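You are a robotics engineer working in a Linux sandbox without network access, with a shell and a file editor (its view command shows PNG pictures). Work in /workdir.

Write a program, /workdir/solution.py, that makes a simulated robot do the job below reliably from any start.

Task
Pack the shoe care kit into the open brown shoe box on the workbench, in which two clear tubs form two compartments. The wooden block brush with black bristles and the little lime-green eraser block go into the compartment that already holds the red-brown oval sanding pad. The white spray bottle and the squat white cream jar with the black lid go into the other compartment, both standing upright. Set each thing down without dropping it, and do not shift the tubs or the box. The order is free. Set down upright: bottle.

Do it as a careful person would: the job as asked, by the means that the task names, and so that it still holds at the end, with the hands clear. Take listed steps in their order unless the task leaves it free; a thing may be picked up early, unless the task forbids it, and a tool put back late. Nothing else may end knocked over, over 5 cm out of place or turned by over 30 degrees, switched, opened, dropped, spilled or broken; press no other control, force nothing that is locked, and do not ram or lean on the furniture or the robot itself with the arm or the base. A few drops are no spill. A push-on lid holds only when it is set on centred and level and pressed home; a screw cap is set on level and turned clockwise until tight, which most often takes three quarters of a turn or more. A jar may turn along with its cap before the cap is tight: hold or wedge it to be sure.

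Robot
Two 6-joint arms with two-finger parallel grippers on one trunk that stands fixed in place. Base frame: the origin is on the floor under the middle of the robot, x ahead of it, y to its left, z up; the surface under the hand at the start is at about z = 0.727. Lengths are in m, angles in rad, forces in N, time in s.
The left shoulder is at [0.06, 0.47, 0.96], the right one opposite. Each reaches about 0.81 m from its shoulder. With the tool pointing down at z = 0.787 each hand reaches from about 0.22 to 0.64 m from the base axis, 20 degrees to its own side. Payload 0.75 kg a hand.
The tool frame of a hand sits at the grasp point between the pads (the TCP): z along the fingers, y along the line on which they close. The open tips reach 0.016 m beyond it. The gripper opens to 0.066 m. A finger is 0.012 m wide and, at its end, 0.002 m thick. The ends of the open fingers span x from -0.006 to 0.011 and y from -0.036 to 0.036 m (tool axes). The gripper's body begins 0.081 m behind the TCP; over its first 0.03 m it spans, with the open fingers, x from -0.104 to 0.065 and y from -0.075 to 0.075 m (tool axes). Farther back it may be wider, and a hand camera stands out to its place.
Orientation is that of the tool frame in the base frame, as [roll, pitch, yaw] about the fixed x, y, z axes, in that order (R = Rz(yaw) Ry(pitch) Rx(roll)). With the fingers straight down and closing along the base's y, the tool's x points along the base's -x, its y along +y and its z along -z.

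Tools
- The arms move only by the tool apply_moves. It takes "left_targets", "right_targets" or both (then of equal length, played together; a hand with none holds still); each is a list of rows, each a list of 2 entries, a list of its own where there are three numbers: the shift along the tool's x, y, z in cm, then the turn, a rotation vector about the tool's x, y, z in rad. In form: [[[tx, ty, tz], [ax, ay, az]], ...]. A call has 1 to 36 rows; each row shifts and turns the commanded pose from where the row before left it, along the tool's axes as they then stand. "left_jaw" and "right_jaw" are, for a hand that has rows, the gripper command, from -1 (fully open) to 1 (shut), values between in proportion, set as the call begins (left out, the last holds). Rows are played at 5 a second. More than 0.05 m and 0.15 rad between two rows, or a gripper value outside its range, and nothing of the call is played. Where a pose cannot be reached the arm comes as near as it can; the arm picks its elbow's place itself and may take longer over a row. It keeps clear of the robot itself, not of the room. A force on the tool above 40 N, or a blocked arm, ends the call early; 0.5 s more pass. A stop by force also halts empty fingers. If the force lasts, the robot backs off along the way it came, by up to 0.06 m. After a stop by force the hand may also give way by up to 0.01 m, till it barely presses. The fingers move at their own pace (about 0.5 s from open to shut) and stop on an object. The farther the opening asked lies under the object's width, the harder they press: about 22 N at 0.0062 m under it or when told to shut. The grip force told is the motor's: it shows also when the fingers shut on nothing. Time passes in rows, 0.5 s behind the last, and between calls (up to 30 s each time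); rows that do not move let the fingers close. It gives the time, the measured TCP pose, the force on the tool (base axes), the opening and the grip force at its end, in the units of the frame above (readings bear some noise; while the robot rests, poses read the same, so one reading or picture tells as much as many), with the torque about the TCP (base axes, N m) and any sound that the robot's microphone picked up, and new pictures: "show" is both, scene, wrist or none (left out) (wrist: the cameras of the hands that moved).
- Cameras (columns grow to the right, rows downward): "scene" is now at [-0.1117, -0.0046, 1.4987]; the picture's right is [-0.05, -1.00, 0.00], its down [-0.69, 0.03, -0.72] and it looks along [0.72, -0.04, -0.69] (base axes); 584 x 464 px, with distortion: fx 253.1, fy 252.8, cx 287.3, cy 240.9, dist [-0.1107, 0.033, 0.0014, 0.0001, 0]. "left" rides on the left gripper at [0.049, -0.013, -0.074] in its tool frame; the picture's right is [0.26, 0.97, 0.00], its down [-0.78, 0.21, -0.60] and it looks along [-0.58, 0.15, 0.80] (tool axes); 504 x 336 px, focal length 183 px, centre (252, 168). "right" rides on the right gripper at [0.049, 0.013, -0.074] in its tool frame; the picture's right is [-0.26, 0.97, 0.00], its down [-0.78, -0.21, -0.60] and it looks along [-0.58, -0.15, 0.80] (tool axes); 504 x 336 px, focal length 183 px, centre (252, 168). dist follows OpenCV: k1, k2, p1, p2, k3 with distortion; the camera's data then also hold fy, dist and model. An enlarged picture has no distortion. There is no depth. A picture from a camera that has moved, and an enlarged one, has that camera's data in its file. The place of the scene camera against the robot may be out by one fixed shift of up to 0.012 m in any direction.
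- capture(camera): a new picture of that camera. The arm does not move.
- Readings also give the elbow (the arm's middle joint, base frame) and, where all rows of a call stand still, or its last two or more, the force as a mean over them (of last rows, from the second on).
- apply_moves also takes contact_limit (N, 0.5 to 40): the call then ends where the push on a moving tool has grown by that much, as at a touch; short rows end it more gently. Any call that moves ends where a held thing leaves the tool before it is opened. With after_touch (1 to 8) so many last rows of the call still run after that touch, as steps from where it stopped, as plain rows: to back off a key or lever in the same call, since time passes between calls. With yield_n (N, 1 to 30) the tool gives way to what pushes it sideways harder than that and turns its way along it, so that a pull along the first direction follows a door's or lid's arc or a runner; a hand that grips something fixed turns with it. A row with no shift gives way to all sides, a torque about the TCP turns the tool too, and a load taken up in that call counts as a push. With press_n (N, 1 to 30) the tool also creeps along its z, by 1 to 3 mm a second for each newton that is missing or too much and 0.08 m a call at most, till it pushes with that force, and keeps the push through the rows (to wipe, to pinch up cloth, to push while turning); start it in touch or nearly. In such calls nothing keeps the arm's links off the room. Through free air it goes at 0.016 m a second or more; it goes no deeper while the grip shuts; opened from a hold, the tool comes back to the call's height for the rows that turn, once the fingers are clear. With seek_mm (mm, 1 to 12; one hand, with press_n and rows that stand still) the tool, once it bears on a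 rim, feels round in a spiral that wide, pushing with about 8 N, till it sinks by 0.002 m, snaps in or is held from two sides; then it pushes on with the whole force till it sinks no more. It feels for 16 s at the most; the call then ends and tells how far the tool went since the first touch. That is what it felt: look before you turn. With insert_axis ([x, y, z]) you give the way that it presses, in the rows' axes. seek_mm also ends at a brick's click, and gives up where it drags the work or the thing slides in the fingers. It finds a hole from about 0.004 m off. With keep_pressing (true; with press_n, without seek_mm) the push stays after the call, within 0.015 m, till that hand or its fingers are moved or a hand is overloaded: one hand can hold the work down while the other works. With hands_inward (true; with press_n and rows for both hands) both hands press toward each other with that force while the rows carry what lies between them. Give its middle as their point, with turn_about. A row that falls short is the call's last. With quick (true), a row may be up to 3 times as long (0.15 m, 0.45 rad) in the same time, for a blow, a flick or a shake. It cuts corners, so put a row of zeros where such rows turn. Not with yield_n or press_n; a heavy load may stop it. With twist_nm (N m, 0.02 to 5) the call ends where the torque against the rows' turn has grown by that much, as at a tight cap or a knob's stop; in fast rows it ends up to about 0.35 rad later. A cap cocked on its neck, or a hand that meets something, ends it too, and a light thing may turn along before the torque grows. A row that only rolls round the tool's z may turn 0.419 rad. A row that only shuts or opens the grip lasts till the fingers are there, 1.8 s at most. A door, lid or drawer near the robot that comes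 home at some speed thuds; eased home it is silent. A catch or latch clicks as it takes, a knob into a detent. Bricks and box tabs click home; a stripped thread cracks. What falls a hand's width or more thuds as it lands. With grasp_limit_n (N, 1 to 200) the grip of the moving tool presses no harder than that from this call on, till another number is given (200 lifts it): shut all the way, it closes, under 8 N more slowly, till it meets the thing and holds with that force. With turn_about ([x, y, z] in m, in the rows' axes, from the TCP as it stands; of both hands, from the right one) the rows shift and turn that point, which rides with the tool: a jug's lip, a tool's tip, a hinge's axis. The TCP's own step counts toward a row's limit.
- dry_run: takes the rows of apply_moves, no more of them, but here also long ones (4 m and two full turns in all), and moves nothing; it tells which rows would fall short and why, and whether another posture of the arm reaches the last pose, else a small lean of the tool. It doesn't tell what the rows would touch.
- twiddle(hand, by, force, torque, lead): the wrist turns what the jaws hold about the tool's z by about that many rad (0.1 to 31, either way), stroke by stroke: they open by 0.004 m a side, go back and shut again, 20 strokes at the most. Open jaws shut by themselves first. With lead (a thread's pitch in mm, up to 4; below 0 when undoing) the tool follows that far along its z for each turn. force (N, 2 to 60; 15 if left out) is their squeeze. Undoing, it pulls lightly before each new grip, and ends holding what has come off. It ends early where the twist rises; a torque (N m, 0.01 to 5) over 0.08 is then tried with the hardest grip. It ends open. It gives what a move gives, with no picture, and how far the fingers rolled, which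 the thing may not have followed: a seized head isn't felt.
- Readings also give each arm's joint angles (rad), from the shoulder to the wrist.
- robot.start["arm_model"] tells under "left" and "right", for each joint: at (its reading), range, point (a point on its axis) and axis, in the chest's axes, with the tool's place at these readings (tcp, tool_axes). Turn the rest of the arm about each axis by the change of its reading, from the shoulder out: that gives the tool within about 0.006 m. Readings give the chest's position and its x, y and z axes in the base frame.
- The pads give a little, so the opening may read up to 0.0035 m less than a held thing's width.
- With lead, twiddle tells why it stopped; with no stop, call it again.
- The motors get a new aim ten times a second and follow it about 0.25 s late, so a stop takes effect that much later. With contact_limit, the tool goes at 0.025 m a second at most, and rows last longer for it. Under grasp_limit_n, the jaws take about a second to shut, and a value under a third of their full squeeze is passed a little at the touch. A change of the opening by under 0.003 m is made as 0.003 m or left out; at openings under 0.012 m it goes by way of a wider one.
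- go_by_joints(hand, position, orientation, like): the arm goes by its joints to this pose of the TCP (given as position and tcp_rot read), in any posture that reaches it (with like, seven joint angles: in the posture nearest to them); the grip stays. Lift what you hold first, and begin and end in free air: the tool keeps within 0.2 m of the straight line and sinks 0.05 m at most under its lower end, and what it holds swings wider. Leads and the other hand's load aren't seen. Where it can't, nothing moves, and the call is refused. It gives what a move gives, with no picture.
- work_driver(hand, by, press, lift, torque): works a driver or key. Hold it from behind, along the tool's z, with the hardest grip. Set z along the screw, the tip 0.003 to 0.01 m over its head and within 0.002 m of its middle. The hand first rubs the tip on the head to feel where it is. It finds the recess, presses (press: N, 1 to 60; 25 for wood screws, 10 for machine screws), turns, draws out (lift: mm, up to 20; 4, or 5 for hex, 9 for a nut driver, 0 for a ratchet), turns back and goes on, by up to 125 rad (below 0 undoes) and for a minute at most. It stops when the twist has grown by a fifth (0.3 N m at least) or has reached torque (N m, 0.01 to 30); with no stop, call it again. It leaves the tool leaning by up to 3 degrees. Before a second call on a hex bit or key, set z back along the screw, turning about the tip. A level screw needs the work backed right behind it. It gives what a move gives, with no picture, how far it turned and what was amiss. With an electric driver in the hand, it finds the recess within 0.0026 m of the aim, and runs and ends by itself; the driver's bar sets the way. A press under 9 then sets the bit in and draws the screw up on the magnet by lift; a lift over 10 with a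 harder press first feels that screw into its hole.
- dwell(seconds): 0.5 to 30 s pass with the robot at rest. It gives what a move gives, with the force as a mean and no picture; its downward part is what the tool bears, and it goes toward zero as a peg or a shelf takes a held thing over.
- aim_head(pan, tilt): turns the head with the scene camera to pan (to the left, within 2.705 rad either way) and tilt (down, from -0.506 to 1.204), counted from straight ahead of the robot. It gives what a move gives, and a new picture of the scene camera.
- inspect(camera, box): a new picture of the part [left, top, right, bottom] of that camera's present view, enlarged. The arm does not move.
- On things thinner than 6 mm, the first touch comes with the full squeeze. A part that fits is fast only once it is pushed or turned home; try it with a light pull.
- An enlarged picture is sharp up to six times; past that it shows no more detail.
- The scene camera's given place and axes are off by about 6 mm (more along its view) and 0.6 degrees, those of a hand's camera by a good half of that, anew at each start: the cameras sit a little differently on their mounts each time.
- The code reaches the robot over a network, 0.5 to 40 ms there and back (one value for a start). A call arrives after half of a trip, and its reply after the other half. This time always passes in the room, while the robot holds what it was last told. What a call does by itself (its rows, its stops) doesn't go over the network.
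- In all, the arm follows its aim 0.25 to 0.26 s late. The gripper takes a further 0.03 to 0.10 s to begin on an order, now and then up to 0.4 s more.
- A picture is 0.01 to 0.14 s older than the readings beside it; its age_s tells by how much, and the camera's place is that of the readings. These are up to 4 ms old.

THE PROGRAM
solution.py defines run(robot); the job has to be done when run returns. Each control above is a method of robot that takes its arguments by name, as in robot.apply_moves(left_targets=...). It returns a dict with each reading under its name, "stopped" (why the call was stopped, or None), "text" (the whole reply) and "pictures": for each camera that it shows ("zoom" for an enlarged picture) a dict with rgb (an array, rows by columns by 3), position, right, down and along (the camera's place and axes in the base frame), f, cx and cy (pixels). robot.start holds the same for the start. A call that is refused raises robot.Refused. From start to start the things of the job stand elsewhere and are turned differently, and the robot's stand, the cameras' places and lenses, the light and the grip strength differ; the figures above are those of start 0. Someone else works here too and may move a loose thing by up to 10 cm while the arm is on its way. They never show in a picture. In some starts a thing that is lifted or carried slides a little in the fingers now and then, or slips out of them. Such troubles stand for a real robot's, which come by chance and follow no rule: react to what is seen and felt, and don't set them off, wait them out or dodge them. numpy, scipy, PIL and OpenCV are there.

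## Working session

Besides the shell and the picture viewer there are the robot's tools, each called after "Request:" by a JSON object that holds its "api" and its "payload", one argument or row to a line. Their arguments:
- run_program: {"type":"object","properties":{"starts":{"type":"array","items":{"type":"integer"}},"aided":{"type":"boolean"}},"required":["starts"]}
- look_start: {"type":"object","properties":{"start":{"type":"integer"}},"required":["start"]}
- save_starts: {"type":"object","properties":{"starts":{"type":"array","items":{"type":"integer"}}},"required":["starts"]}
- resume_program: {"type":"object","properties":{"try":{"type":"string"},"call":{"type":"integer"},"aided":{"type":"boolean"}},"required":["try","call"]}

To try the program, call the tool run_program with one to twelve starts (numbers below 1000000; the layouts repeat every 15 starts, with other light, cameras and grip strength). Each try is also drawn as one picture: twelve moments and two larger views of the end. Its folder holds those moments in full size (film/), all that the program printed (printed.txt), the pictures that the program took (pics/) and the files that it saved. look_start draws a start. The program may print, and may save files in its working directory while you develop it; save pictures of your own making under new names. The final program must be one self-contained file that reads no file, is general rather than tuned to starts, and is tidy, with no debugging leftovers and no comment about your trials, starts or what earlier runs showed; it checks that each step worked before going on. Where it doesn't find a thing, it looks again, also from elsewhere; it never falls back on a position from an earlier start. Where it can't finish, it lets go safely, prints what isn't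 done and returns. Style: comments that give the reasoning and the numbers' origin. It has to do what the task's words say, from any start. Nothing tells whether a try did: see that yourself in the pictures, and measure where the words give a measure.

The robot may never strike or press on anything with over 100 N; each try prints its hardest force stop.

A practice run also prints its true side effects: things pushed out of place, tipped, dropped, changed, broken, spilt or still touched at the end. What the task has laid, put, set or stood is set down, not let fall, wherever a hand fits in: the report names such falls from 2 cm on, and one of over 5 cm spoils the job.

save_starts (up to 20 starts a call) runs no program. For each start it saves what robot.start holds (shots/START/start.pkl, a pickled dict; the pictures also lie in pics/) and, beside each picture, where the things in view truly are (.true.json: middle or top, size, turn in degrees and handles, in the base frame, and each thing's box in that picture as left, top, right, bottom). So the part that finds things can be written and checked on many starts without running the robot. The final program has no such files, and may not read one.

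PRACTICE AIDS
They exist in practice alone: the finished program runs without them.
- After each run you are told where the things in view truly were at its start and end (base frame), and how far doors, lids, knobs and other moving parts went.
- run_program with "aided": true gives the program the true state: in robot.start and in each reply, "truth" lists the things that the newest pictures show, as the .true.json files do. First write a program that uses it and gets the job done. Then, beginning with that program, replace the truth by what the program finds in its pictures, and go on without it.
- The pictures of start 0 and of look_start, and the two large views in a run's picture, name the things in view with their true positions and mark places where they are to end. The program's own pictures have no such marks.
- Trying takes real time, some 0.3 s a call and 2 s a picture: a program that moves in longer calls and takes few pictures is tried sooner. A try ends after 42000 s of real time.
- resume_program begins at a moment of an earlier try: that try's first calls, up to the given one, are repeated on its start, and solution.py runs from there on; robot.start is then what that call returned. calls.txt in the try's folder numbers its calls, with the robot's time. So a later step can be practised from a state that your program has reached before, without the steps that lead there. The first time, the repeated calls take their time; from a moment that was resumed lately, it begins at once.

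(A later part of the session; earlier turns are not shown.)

```bash
cd /workdir && cat src/60_job.py
```

```text
# ---------------------------------------------------------------------------------- the job

SURE = 0.5  # share of a thing's outline that must lie on edges; chance fits reach about 0.35
LIKELY = 0.3  # the same, where it is expected to within a few millimetres
MOVED = 0.015  # two views of a thing that has kept still agree better than this
TRAVEL = BENCH + 0.2  # empty fingertips at this height pass 3 cm over the bottle
# (azimuth, lean, distance) from which a hand looks at the box, so that all its joints vary.
CALIBRATION_VIEWS = ((75, 35, 0.28), (50, 45, 0.33), (35, 25, 0.28),
                     (0, 30, 0.30), (5, 15, 0.18), (40, 20, 0.18))
# (x, y, azimuth) from which the left hand overlooks its half of the bench; the right one mirrors them.
SEARCH_VIEWS = ((0.42, 0.36, -60), (0.3, 0.25, 0), (0.3, 0.2, -80), (0.55, 0.3, -20))
EMPTY = 0.004  # fingers that shut farther hold nothing: the eraser reads 8 mm at the least
TRIES = 4  # for each thing


class Head:
    """The scene camera. Its enlarged pictures are sharp and free of distortion."""

    def __init__(self, link):
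        self.link = link
        self.picture = link.readings["pictures"]["scene"]
        self.correction = np.eye(4)

    def aim(self, point):
        ray = point - np.asarray(self.picture["position"])
        tilt = np.arctan2(-ray[2], norm(ray[:2]))
        reply = self.link.call("aim_head", pan=float(heading(ray)), tilt=float(tilt))
        self.picture = reply["pictures"]["scene"]

    def view(self, point, width):
        """An enlarged view round a point, that many metres wide."""
        whole = self.picture
        local = apply(inv(self.correction @ camera_pose(whole)), point)
        flat = local[:2] / local[2]
        bent = flat * np.polyval([whole["dist"][1], whole["dist"][0], 1], flat @ flat)
        size = np.array(whole["rgb"].shape[1::-1])
        half = size * min(whole["f"] * width / local[2] / size[0], 1) / 2
        middle = np.clip(whole["f"] * bent + (whole["cx"], whole["cy"]), half, size - half)
        box = [int(edge) for edge in (*(middle - half), *(middle + half))]
        picture = self.link.call("inspect", camera="scene", box=box)["pictures"]["zoom"]
        return View(picture, self.correction @ camera_pose(picture))


def best_of(fits):
    return max(fits, key=lambda fit: fit[1], default=(None, 0.0))


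def at_height(frame, z):
    return shifted(frame, UP * (z - frame[2, 3]))


def with_tips_at(tool, z):
    return at_height(tool, z - TIP * tool[2, 2])


def turn_between(thing, a, b):
    """The least turn that takes the thing from one pose to the other: its two ends are alike."""
    return 0 if thing.round else wrap(2 * (heading(b[:, 0]) - heading(a[:, 0]))) / 2


def apart(thing, a, b):
    """How far the thing's farthest point lies from its place in the other pose."""
    return norm(a[:2, 3] - b[:2, 3]) + abs(turn_between(thing, a, b)) * thing.solids[0][0][0]


class Job:
    def __init__(self, robot):
        self.link = Link(robot)
        self.head = Head(self.link)
        self.arms = [Arm(self.link, name) for name in ("left", "right")]
        self.room = Room()

    # --- the box and the hands

    def find_box(self):
        """Find the box with the head camera, looking ahead first and then to either side."""
        room, before = self.room, self.room.box
        for y in (0, 0.3, -0.3):
            middle = np.array([0.45, y, BENCH])
            self.head.aim(middle)
            guess = spot_box(self.head.view(middle, 1.1))
            if guess is None:
                continue
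            view = self.head.view(apply(guess, UP * 0.06), 0.42)
            frame, correction, quality = fit_box(view, guess, camera_free=before is None)
            if quality > 0.6:  # a free rim reaches 0.8 and more
                self.head.correction, view.pose = correction @ self.head.correction, correction @ view.pose
                for thing in room.things_in(PAD_TUB) + room.things_in(FREE_TUB):  # they have moved with it
                    room.places[thing] = frame @ inv(before.pose) @ room.places[thing]
                room.box = Box(frame, view)
                return
        raise Trouble("the shoe box is not to be seen")

    def box_in_place(self):
        box = self.room.box.pose
        frame, _, quality = fit_box(self.head.view(apply(box, UP * 0.06), 0.42), box, camera_free=False)
        return quality > LIKELY and norm(frame[:2, 3] - box[:2, 3]) < 0.003  # the play in a tight plan

    def calibrate(self, arm):
        """Take the hand's pictures of the box, from which its arm's errors are found."""
        arm.reset_command()
        over, shots = self.room.box.pose[:3, 3] + (0, 0.04 * arm.side, 0.075), []
        for back in (0.04, 0.08):  # a second round from elsewhere, if the first does not fit
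            for azimuth, lean, distance in CALIBRATION_VIEWS:
                arm.move(tool_pose(over, -arm.side * np.radians(azimuth))
                         @ pose((back, 0, 0), (0, -np.radians(lean), 0)) @ pose(-UP * distance))
                shots.append((arm.look(), arm.angles))
            self.park(arm)
            if not self.box_in_place():
                raise Trouble("the box has been moved")
            arm.calibrated = arm.calibrate(shots, self.room.box) > SURE
            if arm.calibrated:
                return
        raise Trouble(f"the {arm.name} hand's pictures of the box do not fit together")

    # --- finding the things

    def candidates(self, thing, view, middle, radius):
        """(pose, quality) for each place near middle where the thing may be standing."""
        fits = thing.standing_fits(view, thing.guesses(view, middle, radius), self.room.box)
        return [(frame, quality) for frame, quality in fits if self.room.has_space(thing, frame)]

    def seek(self, thing, view, middle, radius):
        """The thing's pose if it clearly shows near middle, else None."""
        frame, quality = best_of(self.candidates(thing, view, middle, radius))
        return frame if quality > SURE else None

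    def confirm(self, thing, view, height_error=0.0):
        """The thing's pose if it shows about where it was last seen, else None."""
        known = self.room.places[thing]
        guesses = [known, *thing.guesses(view, known[:3, 3], 0.02)]
        frame, quality = best_of(thing.standing_fits(view, guesses, self.room.box, height_error))
        return frame if quality > (LIKELY if apart(thing, frame, known) < 0.008 else SURE) else None

    def follow(self, thing, view):
        """Whether the thing shows within 12 cm of where it was. If someone has moved it, note that."""
        known, frame = self.room.places[thing], self.confirm(thing, view)
        if frame is None:
            frame = self.seek(thing, view, known[:3, 3], 0.12)
        if frame is not None and apart(thing, frame, known) > MOVED:
            self.room.note(thing, frame)
        return frame is not None

    def close_view(self, thing, frame):
        return self.head.view(apply(frame, UP * thing.height / 2), 0.3)

    def survey(self):
        """With both hands parked, find the box and all that is not packed yet."""
        room = self.room
        if room.box is None or not self.box_in_place():
            self.find_box()
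        for arm in self.arms:
            if not arm.calibrated:
                self.calibrate(arm)
        for thing in room.unpacked:
            if thing in room.places:
                room.note(thing, self.confirm(thing, self.close_view(thing, room.places[thing])))
        if room.missing:
            self.seek_by_head()
        for arm in self.arms:
            self.seek_by_hand(arm)
            self.park(arm)
        for arm, tub in zip(self.arms, sorted(room.box.tubs, key=lambda tub: -room.box.tubs[tub][1, 3])):
            self.inspect_tub(arm, tub, room.missing)
            self.park(arm)

    def seek_by_head(self):
        """Take a close look at the likeliest places in two wide views that cover all the hands reach."""
        middles = [np.array([0.42, y, BENCH]) for y in (0.25, -0.25)]
        views = [self.head.view(middle + UP * 0.03, 0.66) for middle in middles]
        for thing in self.room.missing:
            fits = [fit for middle, view in zip(middles, views)
                    for fit in self.candidates(thing, view, middle, 0.25)]
            places = np.array([frame[:3, 3] for frame, _ in fits])
            for place in best_apart(places, np.array([quality - LIKELY for _, quality in fits]), 0.02, 3):
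                self.room.note(thing, self.seek(thing, self.close_view(thing, pose(place)), place, 0.02))
                if thing in self.room.places:
                    break

    def seek_by_hand(self, arm):
        """Look from other sides for what the head does not see, such as the jar behind the bottle."""
        for x, y, azimuth in SEARCH_VIEWS:
            if not self.room.missing:
                return
            arm.move(tool_pose((x, y * arm.side, TRAVEL + 0.03), np.radians(azimuth * arm.side)))
            view = arm.look()
            middle = (view.on_level(view.centre[None], BENCH)[0] + (*view.pose[:2, 3], BENCH)) / 2
            for thing in self.room.missing:
                self.room.note(thing, self.seek(thing, view, middle, 0.2))

    def inspect_tub(self, arm, tub, things):
        """Look for these things in a tub, from more sides if need be. Strike off those not seen there."""
        room, middle = self.room, apply(self.room.box.tubs[tub], UP * tub.rest)
        unseen = list(things)
        # The first view is along the gap between the two things, so that neither hides the other.
        for azimuth in (10, 80, 45) if tub is PAD_TUB else (80, 45, 10):
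            if not unseen:
                return
            over = tool_pose((*middle[:2], TRAVEL + 0.02), -arm.side * np.radians(azimuth), 0.15)
            arm.move(over @ pose((0.04, 0, 0)))  # drawn back, as the camera looks past the fingers
            view = arm.look()
            for thing in list(unseen):
                frame = self.confirm(thing, view) if thing in room.places else None
                if frame is None:
                    frame = self.seek(thing, view, middle, 0.05)
                if frame is not None:
                    room.note(thing, frame)
                    unseen.remove(thing)
        for thing in unseen:
            room.note(thing, None)

    # --- moving about

    def park(self, arm):
        """Beside the robot, where the hand hides nothing on the bench."""
        goal = tool_pose((0.22, 0.56 * arm.side, TRAVEL + 0.1), 0.0)
        if norm(arm.pose[:3, 3] - goal[:3, 3]) > 0.05:
            arm.move(with_tips_at(arm.pose, max(arm.pose[2, 3], TRAVEL + 0.02)), goal)

    def travel(self, arm, goal, thing=None, held=None, lowest=0.0):
        """Go up, across and down to the goal, as high as it takes to pass everything by 25 mm."""
        start = arm.pose
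        for z in max(start[2, 3], goal[2, 3], lowest) + np.arange(0, 0.16, 0.015):
            corners = [at_height(start, z), at_height(goal, z)]
            across = np.array(arm.way(corners, 0.01))
            if self.room.clearances(arm, across, arm.gap, thing, held).min() > 0.025:
                break
        arm.move(*corners, goal, stride=0.025 if held is None else 0.018)

    # --- taking hold

    def approach(self, thing):
        """Plan, and bring the open hand high over the thing. Plan anew if anything has been moved."""
        room = self.room
        for _ in range(4):
            plan, before = choose(room, self.arms, thing), dict(room.places)
            self.park(self.arms[plan.arm is self.arms[0]])
            self.travel(plan.arm, with_tips_at(room.places[thing] @ plan.grasp @ pose((0.05, 0, 0)), TRAVEL))
            view = plan.arm.look()
            if not self.follow(thing, view):
                raise Trouble(f"the {thing.name} is no longer where it was")
            for other in room.things_in(None):  # the hand's outermost parts stay within 0.25 m
                place = before[other][:3, 3]
                if other is not thing and norm(place - before[thing][:3, 3]) < 0.25 and view.sees(place):
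                    self.follow(other, view)
            if all(room.places[other] is frame for other, frame in before.items()):
                return plan
        raise Trouble(f"the {thing.name} does not keep still")

    def track(self, arm, thing, levels):
        """The thing's pose by the hand camera, which shares the errors of the fingers.

        From this near, its size in the picture also tells the few millimetres of error in height.
        A shadow can spoil that, so the height is added to those in levels, and their median counts.
        """
        view, known = arm.look(), self.room.places[thing]
        frame = self.confirm(thing, view, height_error=0.003)
        if frame is None or apart(thing, frame, known) > MOVED:
            raise Trouble(f"the {thing.name} is no longer where it was")
        levels.append(frame[2, 3])
        sight = apply(frame, UP * thing.height * 0.7) - view.pose[:3, 3]
        position = frame[:3, 3] + sight * (np.median(levels) - frame[2, 3]) / sight[2]
        frame = pose(position, UP * (heading(known[:, 0]) + turn_between(thing, known, frame)))
        self.room.note(thing, frame)
        return frame

    def take(self, thing, plan):
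        """Come down in two steps, looking after each, and grip. Returns the thing's pose in the tool."""
        arm, place = plan.arm, self.room.places[thing]
        body, levels = thing.solids[0][1], [place[2, 3]]
        self.travel(arm, with_tips_at(place @ plan.grasp, TRAVEL))
        arm.set_gap(plan.pinch.width + TAKE_PLAY)
        try:
            for height in (0.05, 0.014):
                arm.descend(with_tips_at(place @ plan.grasp, place[2, 3] + body + height), 0.015)
                place = self.track(arm, thing, levels)
            grasp = place @ plan.grasp
            miss = arm.descend(with_tips_at(grasp, place[2, 3] + body + 0.005), 0.004)
            for _ in range(3):  # the jar leaves only 3 mm on either side
                if abs(miss @ grasp[:3, 1]) > 0.001 or norm(miss[:2]) > 0.003:
                    miss = arm.descend(at_height(grasp, arm.pose[2, 3]))
            miss = arm.descend(grasp, 0.015, 0.004)
            if norm(miss[:2]) > 0.005 or miss[2] < -0.009:  # on top of the eraser, 11 mm would be lacking
                raise Blocked(f"the fingers do not get down beside the {thing.name}")
        except Blocked:
            self.room.snags.append(place @ plan.grasp)
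            raise
        if plan.pinch.z < 0:  # the fingertips have felt where the bench is; ease off so that they can slide
            grasp = at_height(grasp, arm.pose[2, 3] + plan.pinch.z)
            arm.move(shifted(arm.pose, UP * 0.0004), touching=True)
        arm.set_gap(0)
        self.check_grip(thing, plan)
        # Shutting, the fingers have drawn it to their middle and squared it up.
        return shifted(inv(pinch_pose(plan.pinch, plan.lean)), (inv(arm.pose) @ grasp)[:3, 3] * (1, 0, 1))

    @staticmethod
    def check_grip(thing, plan):
        gap = plan.arm.gap
        if not -0.006 < gap - plan.pinch.width < 0.003:  # the pads give by up to 3.5 mm
            raise Trouble(f"the fingers are {gap * 1000:.0f} mm apart, which does not suit the {thing.name}")

    def in_hand(self, thing, plan, held):
        """The thing's pose in the tool as the hand camera shows it: it may slide or tip in the grip."""
        self.check_grip(thing, plan)
        view, tool = plan.arm.look(), plan.arm.pose
        tips = tool @ pose(UP * 0.01)
        spread = (0.004, 0.001, thing.slide, 0.02, thing.sway, 0.02)
        tries = grid((-1, 0, 1), (-1, 0, 1), (-1, 0, 1))
        slips = [pose((thing.slide * x, 0, thing.slide * z), (0, thing.sway * y, 0)) for x, z, y in tries]
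        fits = [thing.fit(view, tips @ slip @ inv(tips) @ tool @ held, spread, about=tips) for slip in slips]
        frame, quality = fits[np.argmax([quality for _, quality in fits] - 0.02 * abs(tries).sum(1))]
        return inv(tool) @ frame if quality > LIKELY else held

    # --- setting down

    @staticmethod
    def lower(arm, goal):
        """Go straight down until the tool stays behind its aim: the thing then bears on the floor."""
        arm.descend(shifted(goal, UP * 0.007), 0.02, 0.008)
        for depth in np.arange(-0.003, 0.02, 0.003):
            aim = shifted(goal, -UP * depth)
            arm.move(aim, stride=0.003, touching=True)
            # Pressing harder would drag the light tub along; it is done only if the floor comes too soon.
            if arm.miss(aim)[2] < (-0.0035 if arm.miss(goal)[2] > -0.004 else -0.007):
                break

    @staticmethod
    def let_go(arm, pinch):
        """Stop pressing, open only as far as the tub allows, and rise straight up."""
        start = arm.pose
        with suppress(Blocked):
            for rise in np.arange(0, 0.009, 0.0015):
                arm.move(shifted(start, UP * rise), touching=True)
                # Fingertips that reach down to the floor must lift off it, or they drag the tub as they open.
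                if pinch.z > 0 or arm.miss(start)[2] < -0.0008:
                    break
        arm.set_gap(max(arm.gap, pinch.width) + RELEASE_PLAY)
        start = arm.pose
        arm.move(shifted(start, UP * 0.025), stride=0.005, touching=True)
        arm.move(shifted(start, UP * 0.055), stride=0.008)
        arm.move(with_tips_at(start, TRAVEL), stride=0.015)
        arm.set_gap(OPEN)

    def carry(self, thing, plan, held):
        """Bring the thing to 35 mm over its place. Returns the tool's last goal and the thing's place."""
        arm, room = plan.arm, self.room
        # What is taller than the box, and cannot be seen just now, might be anywhere on the way.
        tall = [other for other in room.unpacked if other is not thing and other.height > BOX_HEIGHT]
        unseen = [other.height for other in tall if other in room.missing
                  or not self.follow(other, self.close_view(other, room.places[other]))]
        lowest = arm.pose[2, 3] + max(unseen, default=0) + 0.02
        # Lift a little at first, so that a poor grip shows while the thing cannot fall far.
        arm.move(shifted(arm.pose, UP * 0.02), stride=0.006, touching=True)
        held = self.in_hand(thing, plan, held)
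        over = shifted(final_pose(room, thing, plan, held), UP * (BOX_HEIGHT + 0.005))
        self.travel(arm, over, thing, held, lowest)
        held = self.in_hand(thing, plan, held)
        goal = final_pose(room, thing, plan, held)
        place = goal @ held
        if not self.box_in_place():
            raise Trouble("the box has been moved")
        arm.descend(shifted(goal, UP * 0.035), 0.06, 0.04, 0.02)
        slid = goal @ self.in_hand(thing, plan, held) - place
        return shifted(goal, -slid[:3, 3]), place

    def put_back(self, thing, arm, held, origin):
        """Set down what is still in the grip: where it came from or, failing that, straight below."""
        arm.set_gap(0)  # time for empty fingers to meet
        with suppress(Trouble):
            if arm.gap > EMPTY and norm((arm.pose - origin)[:2, 3]) > 0.015:
                self.travel(arm, shifted(origin, UP * 0.05), thing, held)
        with suppress(Trouble):  # then it bears on something already
            if arm.gap > EMPTY:
                self.lower(arm, at_height(arm.pose, origin[2, 3]))

    def pack(self, thing):
        """One try at putting a thing into its tub. However it ends, the hand is then empty and clear."""
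        room = self.room
        if thing in room.missing:
            raise Trouble(f"the {thing.name} is not to be seen")
        plan = self.approach(thing)
        arm, origin = plan.arm, None
        try:
            held = self.take(thing, plan)
            origin = arm.pose
            goal, place = self.carry(thing, plan, held)
            self.lower(arm, goal)
        except Exception:
            if origin is not None:
                self.put_back(thing, arm, held, origin)
            raise
        finally:
            self.let_go(arm, plan.pinch)
        room.note(thing, place)
        self.inspect_tub(arm, thing.tub, room.things_in(thing.tub))
        if thing in room.unpacked:
            raise Trouble(f"the {thing.name} cannot be seen standing in its tub")

    def run(self):
        room, tries = self.room, dict.fromkeys(KIT, 0)
        while thing := next((thing for thing in room.unpacked if tries[thing] < TRIES), None):
            tries[thing] += 1
            try:
                for arm in self.arms:
                    self.park(arm)
                self.survey()
                if thing in room.unpacked:
                    self.pack(thing)
            except (Trouble, ValueError, cv2.error) as trouble:  # the last two: a fit with nothing in view
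                print(f"Packing the {thing.name}: {trouble}.")
        for arm in self.arms:
            with suppress(Trouble):
                self.park(arm)
        for thing in room.unpacked:
            print(f"Not done: the {thing.name} is not in its compartment.")


def run(robot):
    Job(robot).run()
```

```bash
cd /workdir && cat src/10_head.py src/30_things.py
```

```text
"""Pack the shoe care kit into the two tubs of the shoe box.

1. The head camera finds the box and the four things. The box, of known size and standing on the
   bench, fixes the "bench frame": the base frame but for the head camera's small sideways error.
2. Each hand looks at the box from several sides. That gives the errors of its joint readings and
   of its camera's mount, so that the fingers can be steered to a millimetre or two.
3. For each thing a hand, a grasp and a place in the tub are chosen that keep the gripper clear.
   The hand camera finds the thing again before the grasp, in the grip and after setting it down.
4. Where a check fails, the hand sets down what it holds, and the thing is sought and tried anew.
"""
import itertools
from contextlib import suppress
from dataclasses import dataclass
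from functools import cached_property

import cv2
import numpy as np
from numpy.linalg import inv, norm
from scipy.spatial.transform import Rotation

# Lengths are in metres. The sizes of the box, the kit and the gripper are measured on the parts
# themselves; where anything stands comes from the pictures.
BENCH = 0.727  # height of the bench, from the robot's description
UP = np.array([0.0, 0.0, 1.0])

# The box's frame lies in the middle of its foot, y along its length, the pad's tub at -y.
BOX_HALF = np.array([0.0955, 0.1505])
BOX_HEIGHT = 0.107
BOX_WALL = 0.003


@dataclass(frozen=True)
class Tub:
    y: float  # of its middle, where two tubs stand side by side in the box
    rim: tuple  # half sizes over the lip
    mouth: tuple  # half sizes inside, under the lip
    floor: tuple  # half sizes of the floor
    height: float  # of the rim over the bench
    rest: float  # height over the bench at which things come to stand


PAD_TUB = Tub(-0.07, (0.0835, 0.0595), (0.075, 0.050), (0.068, 0.042), 0.066, 0.012)
FREE_TUB = Tub(0.07, (0.0845, 0.0627), (0.078, 0.055), (0.071, 0.047), 0.062, 0.008)
TUB_CORNER = 0.02  # radius
PAD_HALF = (0.043, 0.033)


class Trouble(Exception):
    """A step did not work out."""


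class Blocked(Trouble):
    """A hand has met something on its way."""


# ---------------------------------------------------------------------------------- geometry
# A pose is a 4 x 4 matrix. An outline is an array of short strokes (n, 2, 3) that run
# anticlockwise round a shape as the camera sees it.

def pose(position=(0, 0, 0), turn=(0, 0, 0)):
    """The pose with this position and this rotation vector or matrix."""
    turn = np.asarray(turn, float)
    result = np.eye(4)
    result[:3, :3] = turn if turn.ndim == 2 else cv2.Rodrigues(turn)[0]
    result[:3, 3] = position
    return result


def on_bench(x, y, yaw=0.0):
    return pose((x, y, BENCH), UP * yaw)


def turn_about(point, turn):
    return pose(point, turn) @ pose(-np.asarray(point))


def shifted(frame, shift):
    return pose(shift) @ frame


def apply(frame, points):
    return np.asarray(points) @ frame[:3, :3].T + frame[:3, 3]


def turn_of(frame):
    return Rotation.from_matrix(frame[:3, :3]).as_rotvec()


def heading(vector):
    return np.arctan2(vector[1], vector[0])


def wrap(angle):
    return (angle + np.pi) % (2 * np.pi) - np.pi


def grid(*axes):
    return np.stack(np.meshgrid(*axes, indexing="ij"), -1).reshape(-1, len(axes))


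def steps(half, step):
    """Values from -half to half, zero among them."""
    count = round(half / step)
    return np.arange(-count, count + 1) * step


def oblong(half, z, corner=0.0):
    """Points anticlockwise round a rectangle with rounded corners."""
    points = []
    for quarter, signs in enumerate(((1, 1), (-1, 1), (-1, -1), (1, -1))):
        x, y = (np.asarray(half) - corner) * signs
        for angle in (quarter + np.linspace(0, 1, 13 if corner else 1)) * np.pi / 2:
            points.append((x + corner * np.cos(angle), y + corner * np.sin(angle), z))
    return np.array(points)


def ring(radius, z):
    return oblong((radius, radius), z, radius)


def strokes(points, count, closed=True):
    """An outline of evenly spaced strokes along a polygon."""
    points = np.vstack([points, points[:1]]) if closed else np.asarray(points)
    way = np.r_[0, np.cumsum(norm(np.diff(points, axis=0), axis=1))]
    at = (np.arange(count)[:, None] + (0.5, 0.51)) * way[-1] / count
    return np.stack([np.interp(at, way, axis) for axis in points.T], -1)


def silhouette(points, eye, count):
    """The outline of the convex body round these points as it shows from the eye."""
    along = points.mean(0) - eye
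    along /= norm(along)
    right = np.cross(along, np.eye(3)[np.argmin(abs(along))])
    rays = (points - eye) @ np.c_[right, np.cross(right, along), along]
    hull = cv2.convexHull((rays[:, :2] / rays[:, 2:]).astype(np.float32), returnPoints=False)
    return strokes(points[hull[:, 0]], count)


# ---------------------------------------------------------------------------------- the kit
# A thing's frame lies in the middle of its foot, z up as it should stand, x along its length.

def prism_distance(points, half, top, corner=0.0):
    """Distance of points from an upright prism with rounded corners and no foot; negative inside."""
    return from_edge(plan_distance(points, half, corner), points[..., 2] - top)


def from_edge(a, b):
    """Distance from a square edge, given the distances from its two faces."""
    return np.hypot(np.maximum(a, 0), np.maximum(b, 0)) + np.minimum(np.maximum(a, b), 0)


def plan_distance(points, half, corner=0.0):
    """The same for a rectangle, seen from above."""
    return from_edge(abs(points[..., 0]) - half[0] + corner, abs(points[..., 1]) - half[1] + corner) - corner


def turned(*profile):
    """Points of a round body with this (radius, height) profile."""
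    return np.vstack([ring(radius, z) for radius, z in profile])


@dataclass(frozen=True)
class Pinch:
    """A place on a thing for the fingertips."""

    width: float  # between the fingers
    z: float
    ahead: float = 0.0  # of the thing's middle
    yaw: float = 0.0  # at zero the fingers close across the thing's length
    cost: float = 0.0


class Thing:
    """Shape and looks of a part of the kit, and how it may be gripped and stowed."""

    name: str
    tub: Tub
    solids: tuple  # (half sizes, top, corner radius) of the prisms that it fills, the widest first
    pinches: tuple
    spots: np.ndarray  # (x, y, yaw in degrees) where it may stand: on its tub's floor, with room for a second
    round = False
    slide, sway = 0.005, 0.15  # m and rad by which it is likely to shift and tip between the fingers
    tilt_cost = 0.0  # per square rad, for meeting the tub's floor askew

    def outlines(self, eye):
        """(colour weights, outline) of its parts as they show from a point of its own frame."""
        raise NotImplementedError

    def guesses(self, view, middle, radius):
        """Poses within a level square round middle that are worth a fit."""
        raise NotImplementedError

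    @property
    def height(self):
        return self.solids[-1][1]

    @cached_property
    def points(self):
        """Points round its foot and along the foot's middle: what meets the tub or a neighbour first."""
        half, _, corner = self.solids[0]
        edge = strokes(oblong(half, 0, corner), int(sum(half) / 0.0025))[:, 0]  # at most 1 cm apart
        spine = grid(steps(half[0] - 0.005, 0.01), [0], [0])
        return edge if self.round else np.vstack([edge, oblong(half, 0), spine])

    def distance(self, frame, points):
        local = apply(inv(frame), points)
        return np.min([prism_distance(local, *solid) for solid in self.solids], 0)

    def fit(self, view, frame, spread, about=None, box=None):
        """Refine a pose in a view by shifts and turns of the given spread along the axes of about.

        Returns the pose and the share of its outlines that lies on edges.
        """
        about = frame if about is None else about
        parts = self.outlines(apply(inv(frame), view.pose[:3, 3]))
        if box is not None:
            eye = apply(inv(box.pose), view.pose[:3, 3])
            shown = [~behind_walls(apply(inv(box.pose) @ frame, outline[:, 0]), eye) for _, outline in parts]
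            if np.concatenate(shown).mean() < 0.4:  # too little to tell it from a stray edge
                return frame, 0.0
            parts = [(weights, outline[keep]) for (weights, outline), keep in zip(parts, shown)
                     if keep.sum() > 3]
        to_camera, rest = inv(view.pose), inv(about) @ frame

        def moved(x):
            return about @ pose(x[:3], x[3:]) @ rest

        # The outlines are true to about 0.7 mm, which is more than a pixel from close by.
        fine = max(1.5, 0.001 * view.f / norm(apply(to_camera @ frame, UP * self.height * 0.7)))
        x, quality = fit_edges([(view, weights) for weights, _ in parts],
                               lambda x: [apply(to_camera @ moved(x), outline) for _, outline in parts],
                               spread, reaches=fine * np.array([3.5, 2, 1.3, 1]))
        return moved(x), quality.mean()

    def standing_fits(self, view, guesses, box, height_error=0.0):
        """(pose, quality) from each of these guesses, for a thing that stands on something level."""
        spread = (0.01, 0.01, 0.0005 + height_error, 0.003, 0.003, 1e-4 if self.round else 0.2)
        return [self.fit(view, guess, spread, box=box) for guess in guesses]

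    def _scores(self, view, frame, shifts):
        """How well the outlines lie on edges for each of these shifts of a pose, 3 mm apart."""
        to_camera = inv(view.pose)
        span = np.clip(0.003 * view.f / norm(apply(to_camera @ frame, UP * self.height * 0.7)), 1.5, 6)
        scores = []
        for weights, outline in self.outlines(apply(inv(frame), view.pose[:3, 3])):
            outlines = apply(to_camera, apply(frame, outline[::2]) + shifts[:, None, None])
            scores.append(view.edge_scores(weights, outlines, span))
        return np.mean(scores, 0)


class RoundThing(Thing):
    """Black and white, and grey under glare: told by its edges alone."""

    round = True

    def guesses(self, view, middle, radius):
        tile = 0.051  # within a tile the outlines hardly change their shape
        shifts = grid(steps(0.024, 0.003), steps(0.024, 0.003), [0])
        centres = [centre for centre in middle + grid(steps(radius, tile), steps(radius, tile), [0])
                   if view.sees(centre + shifts + UP * self.height * 0.7)]
        if not centres:
            return []
        scores = np.concatenate([self._scores(view, pose(centre), shifts) for centre in centres])
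        places = np.vstack([centre + shifts for centre in centres])
        return [pose(place) for place in best_apart(places, scores, 0.007, 6)]


class Block(Thing):
    """Told by its colour. Glare and shadow leave only part of that, so the edges decide."""

    def coloured(self, red, yellow):
        """Which pixels have its colour, from View.tints. The bounds are wide, to suit any light."""
        raise NotImplementedError

    def guesses(self, view, middle, radius):
        (length, width), found = np.multiply(2, self.solids[0][0]), []
        shifts = grid(steps(length / 4, 0.003), steps(length / 4, 0.003), [0])
        for patch, long, wide in view.patches(self.coloured(*view.tints()), middle[2] + self.height - 0.004):
            if (abs(patch[:2, 3] - middle[:2]).max() < radius + length / 4
                    and 0.4 * length < long < 1.25 * length + 0.01 and 0.3 * width < wide < width + 0.03):
                frames = [pose((*patch[:2, 3], middle[2]), UP * yaw) for yaw in np.radians(range(0, 180, 5))]
                scores = np.array([self._scores(view, frame, shifts) for frame in frames])
                i, j = np.unravel_index(scores.argmax(), scores.shape)
                found.append(shifted(frames[i], shifts[j]))
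        return found


class Jar(RoundThing):
    name, tub, tilt_cost = "cream jar", FREE_TUB, 40.0
    solids = (((0.03, 0.03), 0.045, 0.03),)
    pinches = (Pinch(0.058, 0.022), Pinch(0.058, 0.027, cost=0.1))  # under the lid, which stands out a little
    spots = grid((-0.033, 0.027, 0.030, 0.033), steps(0.009, 0.003), range(0, 360, 10))

    def outlines(self, eye):
        lid = silhouette(turned((0.0297, 0.034), (0.0297, 0.0435), (0.029, 0.045)), eye, 60)
        label = silhouette(turned((0.029, 0.007), (0.029, 0.034)), eye, 60)
        under = lid[:, 0, 2] < 0.035  # where the lid borders on the white body
        top = strokes(ring(0.029, 0.045), 60)
        parts = [(ANY, lid[~under]), (BLACK, lid[under]), (ANY, label[label[:, 0, 2] < 0.03]),
                 (WHITE, top[top[:, 0, :2] @ eye[:2] > 0.029 ** 2])]
        return [part for part in parts if len(part[1]) >= 8]


class Bottle(RoundThing):
    name, tub, tilt_cost = "spray bottle", FREE_TUB, 100.0
    solids = (((0.0245, 0.0245), 0.118, 0.0245), ((0.0135, 0.0135), 0.166, 0.0135))
    pinches = (Pinch(0.049, 0.088),)  # on the straight of the body, with the button 12 mm short of the rail
    spots = grid((-0.039, -0.036, -0.033, 0.037), steps(0.012, 0.004), range(0, 360, 10))

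    def outlines(self, eye):
        shoulder = (0.0245, 0.105), (0.0235, 0.112), (0.0205, 0.119), (0.0135, 0.125)
        body = silhouette(turned((0.022, 0), (0.0245, 0.004), *shoulder), eye, 100)
        collar = silhouette(turned((0.0135, 0.126), (0.0135, 0.140)), eye, 40)
        if norm(eye[:2]) <= 0.035:  # from straight above only two rings show
            return [(ANY, body), (BLACK, collar)]
        low = body[:, 0, 2] < 0.09  # scored apart, the shoulder counts as much as the long straight sides
        return [(ANY, body[low]), (ANY, body[~low]), (BLACK, collar[collar[:, 0, 2] < 0.135])]


class Brush(Block):
    name, tub, tilt_cost = "brush", PAD_TUB, 12.0
    solids = (((0.0495, 0.018), 0.034, 0.003),)
    # Over the whole 12 mm of the wood. The farther from the middle, the more its weight twists it.
    pinches = (Pinch(0.036, 0.021), Pinch(0.036, 0.021, 0.01, cost=0.05), Pinch(0.036, 0.021, 0.02, cost=0.3))
    spots = grid(steps(0.012, 0.006), steps(0.012, 0.004), grid((0, 180), steps(24, 6)).sum(1))

    def coloured(self, red, yellow):
        return (red > 0.2) & (yellow > 0.4) & (yellow > red) & (red + yellow > 0.78)

    def outlines(self, eye):
        wood = np.vstack([oblong((0.0492, 0.0177), z, 0.004) for z in (0.023, 0.033)])
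        back = strokes(oblong((0.0487, 0.0172), 0.0337, 0.004), 70)
        return [(WOOD, back), (ANY, silhouette(wood, eye, 70))]


class Eraser(Block):
    name, tub, tilt_cost = "eraser", PAD_TUB, 3.0
    solids = (((0.017, 0.006), 0.009, 0.001),)
    slide, sway = 0.0005, 0.01  # any more, and it would be out of the fingertips
    # Held by its ends it can be laid close along the tub's side, which leaves most room for the brush.
    # It is so low that the fingertips aim 2 mm into the bench, to be sure of coming right down.
    pinches = (Pinch(0.034, -0.002, yaw=np.pi / 2), Pinch(0.012, -0.002, -0.006))
    spots = grid(steps(0.036, 0.012), (-0.023, -0.019, 0.019, 0.023), range(0, 360, 15))

    def coloured(self, red, yellow):
        return (red < 0.08) & (red > -0.45) & (yellow > 0.55)

    def outlines(self, eye):
        body = np.vstack([oblong((0.0166, 0.0056), z, 0.002) for z in (0.0015, 0.0085)])
        return [(weights, silhouette(body, eye, 50)) for weights in (LIME, ANY)]


# Low things first: the gripper has to come down beside whatever is in the box already.
KIT = (Jar(), Eraser(), Brush(), Bottle())
```

```bash
cd /workdir && cat dev/build.sh && cat dev/logtail.py && cat dev/rep.py && ls runs | tail -5
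```

```text
cd /workdir; cat src/*.py > solution.py; [ "$1" = clean ] || cat dev/logtail.py $1 >> solution.py; python -c "import solution"; rm -rf __pycache__


import pickle, sys, time, traceback
np.set_printoptions(precision=4,suppress=True,linewidth=200)
EV=[]; STATE={'n':0,'truth':{},'fresh':[],'t':0}; VIEWS=[]
def _who(d=2):
    f=sys._getframe(d); o=[]
    while f and len(o)<4:
        if f.f_code.co_name[0] not in '<_' and f.f_code.co_name not in('run','w'): o.append(f.f_code.co_name)
        f=f.f_back
    return o
def ev(kind,**k): EV.append(dict(kind=kind,n=STATE['n'],t=STATE['t'],who=_who(),**k))
class _Spy:
    def __init__(s,r): s.r=r; s.start={k:v for k,v in r.start.items() if k!='truth'}; s.Refused=r.Refused; STATE['truth'].update({t['name']:t for t in r.start.get('truth',[])})
    def __getattr__(s,n):
        def w(**k):
            o=getattr(s.r,n)(**k); STATE['n']+=1; STATE['t']=o.get('t',STATE['t'])
            tr=o.pop('truth',None) or []
            if o.get('pictures'): STATE['fresh']=[t['name'] for t in tr]
            STATE['truth']={**STATE['truth'],**{t['name']:t for t in tr}}
            extra=[l for l in o.get('text','').split('\n') if n=='apply_moves' and not l.startswith(('t:','left_','right_','chest','head','left joints','right joints'))]
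            ev('call',name=n,args=k,reply={a:b for a,b in o.items() if a not in('pictures','text')},extra=extra)
            return o
        return w
def _vid(v):
    for i,(u,_,_) in enumerate(VIEWS):
        if u is v: return i
def _wrap(owner,name,after):
    f=owner[name] if isinstance(owner,dict) else getattr(owner,name)
    def w(*a,**k):
        r=f(*a,**k); after(r,*a,**k); return r
    if isinstance(owner,dict): owner[name]=w
    else: setattr(owner,name,w)
def _view(r,s,*a,**k): VIEWS.append((r,STATE['truth'],STATE['fresh'])); ev('view',view=len(VIEWS)-1,cam=getattr(s,'name','head'),tool=getattr(s,'pose',None),angles=getattr(s,'angles',None),gap=getattr(s,'gap',None))
_wrap(Arm,'look',_view); _wrap(Head,'view',_view)
def _sf(r,s,v,*a,**k):
    if 'candidates' not in _who(): b=best_of(r); ev('fit',thing=s.name,view=_vid(v),frame=b[0],q=b[1])
_wrap(Thing,'standing_fits',_sf)
_wrap(Job,'candidates',lambda r,s,th,v,*a,**k:ev('fit',thing=th.name,view=_vid(v),frame=best_of(r)[0],q=best_of(r)[1]))
_wrap(Thing,'fit',lambda r,s,v,*a,**k:STATE.setdefault('fits',[]).append(r[1]))
def _ih(r,s,th,plan,held,*a,**k): ev('inhand',thing=th.name,view=len(VIEWS)-1,frame=plan.arm.pose@r,held=r,before=held,nominal=inv(pinch_pose(plan.pinch,plan.lean)),q=max(STATE['fits'][-27:]))
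_wrap(Job,'in_hand',_ih)
_wrap(Arm,'move',lambda r,s,*g,**k:ev('move',arm=s.name,goal=g[-1],pose=s.pose,stray=s.stray,drag=s.drag,angles=s.angles,cmd=s._solve(s.command,s.angles),gap=s.gap,opts=k))
_wrap(Arm,'set_gap',lambda r,s,g,**k:ev('gap',arm=s.name,want=g,gap=s.gap,pose=s.pose))
_wrap(Arm,'calibrate',lambda r,s,*a,**k:ev('cal',arm=s.name,q=r,errors=s.errors))
_wrap(Box,'__init__',lambda r,s,*a,**k:ev('box',pose=s.pose,tubs=list(s.tubs.values()),truth=STATE['truth']))
_wrap(globals(),'fit_box',lambda r,v,*a,**k:ev('fitbox',frame=r[0],q=r[2],view=_vid(v)))
_wrap(globals(),'choose',lambda r,room,arms,th,*a,**k:ev('plan',thing=th.name,arm=r.arm.name,cost=r.cost,lean=r.lean,pinch=dict(r.pinch.__dict__),target=r.target))
_lg=Job.let_go
def _let(s,arm,*a,**k): arm.look(); ev('release',view=len(VIEWS)-1,pose=arm.pose); return _lg(arm,*a,**k)
Job.let_go=_let
_wrap(globals(),'final_pose',lambda r,room,th,plan,held:ev('final',thing=th.name,frame=r@held,clear=room.clearances(plan.arm,r[None],plan.pinch.width+RELEASE_PLAY,th,held)[0]))
_ti=Trouble.__init__
def _tr(s,*a): _ti(s,*a); ev('trouble',text=str(a[0]))
Trouble.__init__=_tr
_run=run
def run(robot):
    t=time.process_time()
    try: _run(_Spy(robot))
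    finally:
        print('robot time %.0f s, %d calls, cpu %.0f s'%(STATE['t'],STATE['n'],time.process_time()-t))
        pickle.dump(dict(start=robot.start,ev=EV,views=[({k:x for k,x in v.__dict__.items() if k in('rgb','f','centre','pose','hidden','height_error')},t,f) for v,t,f in VIEWS]),open('log.pkl','wb'))
import sys; sys.path.insert(0,'/workdir/dev')
from lib import *
from numpy.linalg import inv,norm
S=core()
NM={'cream jar':'brown shoe cream jar','spray bottle':'shoe cleaner bottle','brush':'black bristle brush','eraser':'lime eraser block'}
MID={'cream jar':.021,'spray bottle':.069,'brush':.017,'eraser':.0045}
K={k.name:k for k in S.KIT}
def mm(x): return '('+' '.join('%.1f'%(1e3*v) for v in x)+')'
class Run:
    def __init__(s,name):
        s.name=name; o=pickle.load(open(f'/workdir/runs/{name}/log.pkl','rb')); s.ev=o['ev']; s.views=o['views']; s.start=o['start']
        b=next(e for e in s.ev if e['kind']=='box'); s.box=S.Box.__new__(S.Box); s.box.pose=b['pose']; s.box.tubs=dict(zip((S.PAD_TUB,S.FREE_TUB),b['tubs']))
        t=b['truth'].get('brown shoe box'); s.W=b['pose']@S.pose(-np.array([*t['centre'][:2],S.BENCH])) if t else None
    def view(s,i):
        d=s.views[i][0]; v=S.View(dict(rgb=d['rgb'],f=d['f'],cx=d['centre'][0]+.5,cy=d['centre'][1]+.5),d['pose']); v.hidden=d['hidden']; v.height_error=.004 if d['hidden'].any() else .0005; return v
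    def truth(s,i,th):
        _,T,fresh=s.views[i]
        if NM[th] not in fresh: return None
        t=T[NM[th]]; return S.apply(s.W,t['centre']),t['yaw']+np.degrees(S.heading(s.W[:,0])),t['tilt']
    def err(s,e):
        t=s.truth(e['view'],e['thing']); f=e['frame']
        if f is None: return 'None'
        if t is None: return 'at '+mm(f[:3,3])
        return 'err '+mm(S.apply(f,S.UP*MID[e['thing']])-t[0])+('' if K[e['thing']].round else ' yaw %.1f'%((np.degrees(S.heading(f[:,0]))-t[1]+90)%180-90))+(' tilt %.0f/%s'%(np.degrees(np.arccos(min(1,f[2,2]))),t[2]) if t[2] or f[2,2]<.9995 else '')
    def line(s,e):
        k=e['kind']; w='<'.join(e['who'][:2])
        if k=='fit': return f"fit {e['thing']} v{e['view']} q{e['q']:.2f} {s.err(e)} {w}"
        if k=='inhand':
            d=e['held']@inv(e['nominal']); return f"inhand {e['thing']} v{e['view']} q{e['q']:.2f} {s.err(e)} slide {mm(S.apply(d,[0,0,.01])-[0,0,.01])} {np.degrees(S.turn_of(d)).round(1)}"
        if k=='move': return f"move {e['arm'][0]} z{e['goal'][2,3]:.3f} miss {mm((e['pose']-e['goal'])[:3,3])} {np.degrees(norm(S.turn_of(inv(e['goal'])@e['pose']))):.1f} lag {((e['cmd']-e['angles'])*1e3).round().astype(int)} {w}"
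        if k=='gap': return f"gap {e['arm'][0]} {e['want']*1e3:.0f} -> {e['gap']*1e3:.1f}"
        if k=='cal': return f"cal {e['arm']} q{e['q']:.2f} {np.degrees(e['errors'][:6]).round(1)} {(e['errors'][6:]*1e3).round().astype(int)}"
        if k=='plan': return f"PLAN {e['thing']} {e['arm']} c{e['cost']:.2f} lean {np.degrees(e['lean']):.0f} {e['pinch']}"
        if k=='final': s.cur=e['thing']; return f"final {e['thing']} {mm(S.apply(inv(s.W if s.W is not None else np.eye(4))@e['frame'],S.UP*MID[e['thing']]))} yaw {np.degrees(S.heading(e['frame'][:,0])):.0f} tilt {np.degrees(np.arccos(min(1,e['frame'][2,2]))):.0f} clear {mm(e['clear'][[1,2,3,6]])}"
        if k=='release': return 'release '+str([(n[-6:],t['centre'],t['foot_top_z'][0],t['tilt']) for n,t in s.views[e['view']][1].items() if n==NM.get(getattr(s,'cur',''))])
        if k=='view':
            o=[]; s.seen=getattr(s,'seen',{})
            for n,t in s.views[e['view']][1].items():
                if n in('soapy water box','rinse water box','brown shoe box','oval sanding pad','brown shoe box lid'):
                    c=np.array(t['centre'][:2]); d=c-s.seen.setdefault(n,c)
                    if abs(d).max()>.0012: o.append(n+mm(d)); s.seen[n]=c
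            return 'SHIFT '+' '.join(o) if o else None
        if k=='trouble': return 'TROUBLE '+e['text'][:150]
        if k=='fitbox': return f"fitbox q{e['q']:.2f} {mm((e['frame']-s.box.pose)[:2,3])}"
        if k=='call' and [x for x in e['extra'] if not x.startswith('stops so')]: return 'extra '+' | '.join(e['extra'])[:200]
    def pic(s,e,k=1.5,crop=None):
        v=s.view(e['view']); f=e.get('frame'); sets=[]
        if f is not None and 'thing' in e: sets=[S.apply(f,ol[:,0]) for _,ol in K[e['thing']].outlines(S.apply(inv(f),v.pose[:3,3]))]
        sets+=[np.vstack([o[:,0] for _,o in s.box.outlines(v.pose[:3,3])])]
        im=draw(v,sets,k=k,crop=None if crop is None or f is None else (S.apply(f,S.UP*MID[e['thing']]),crop)).copy()
        cv2.putText(im,'%s v%d q%.2f'%(s.name[4:],e['view'],e.get('q',0)),(5,18),0,.6,(0,255,255),2); return im
if __name__=='__main__':
    r=Run(sys.argv[1]); kinds=sys.argv[2] if len(sys.argv)>2 else 'all'
    if kinds=='pics':
        ims=[]
        for i in map(int,sys.argv[3:]):
            es=[e for e in r.ev if e.get('view')==i]; ims.append(r.pic(es[min(1,len(es)-1)]))
        mont(ims,min(len(ims),2 if len(ims)<5 else 3),700 if len(ims)<5 else 504); sys.exit()
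    a,b=map(int,sys.argv[3:5]) if len(sys.argv)>3 else (0,1e9); last=None
    for e in r.ev:
        if a<=e['n']<=b and (kinds=='all' or (e['kind'] in kinds.lstrip('-').split(','))!=kinds.startswith('-')):
            if e['kind']=='move':
                w=[x for x in e['who'] if x!='descend'][0]
                if w in('park','calibrate'): continue
                if w!=last: print('\n' if last else '',e['n'],' ',w,sep='',end=': ')
                print('%d[%d %d %d]'%(e['goal'][2,3]*1e3,*((e['pose']-e['goal'])[:3,3]*1e3).round()),end=' '); last=w; continue
            l=r.line(e)
            if l and not (kinds=='all' and (e['kind']=='fitbox' or 'survey' in e['who'] and e.get('q',0)>.55)):
                print('\n' if last else '',e['n'],' ',l,sep=''); last=None
028_start611105
028_start684533
028_start714205
029_start250239
029_start395111
```

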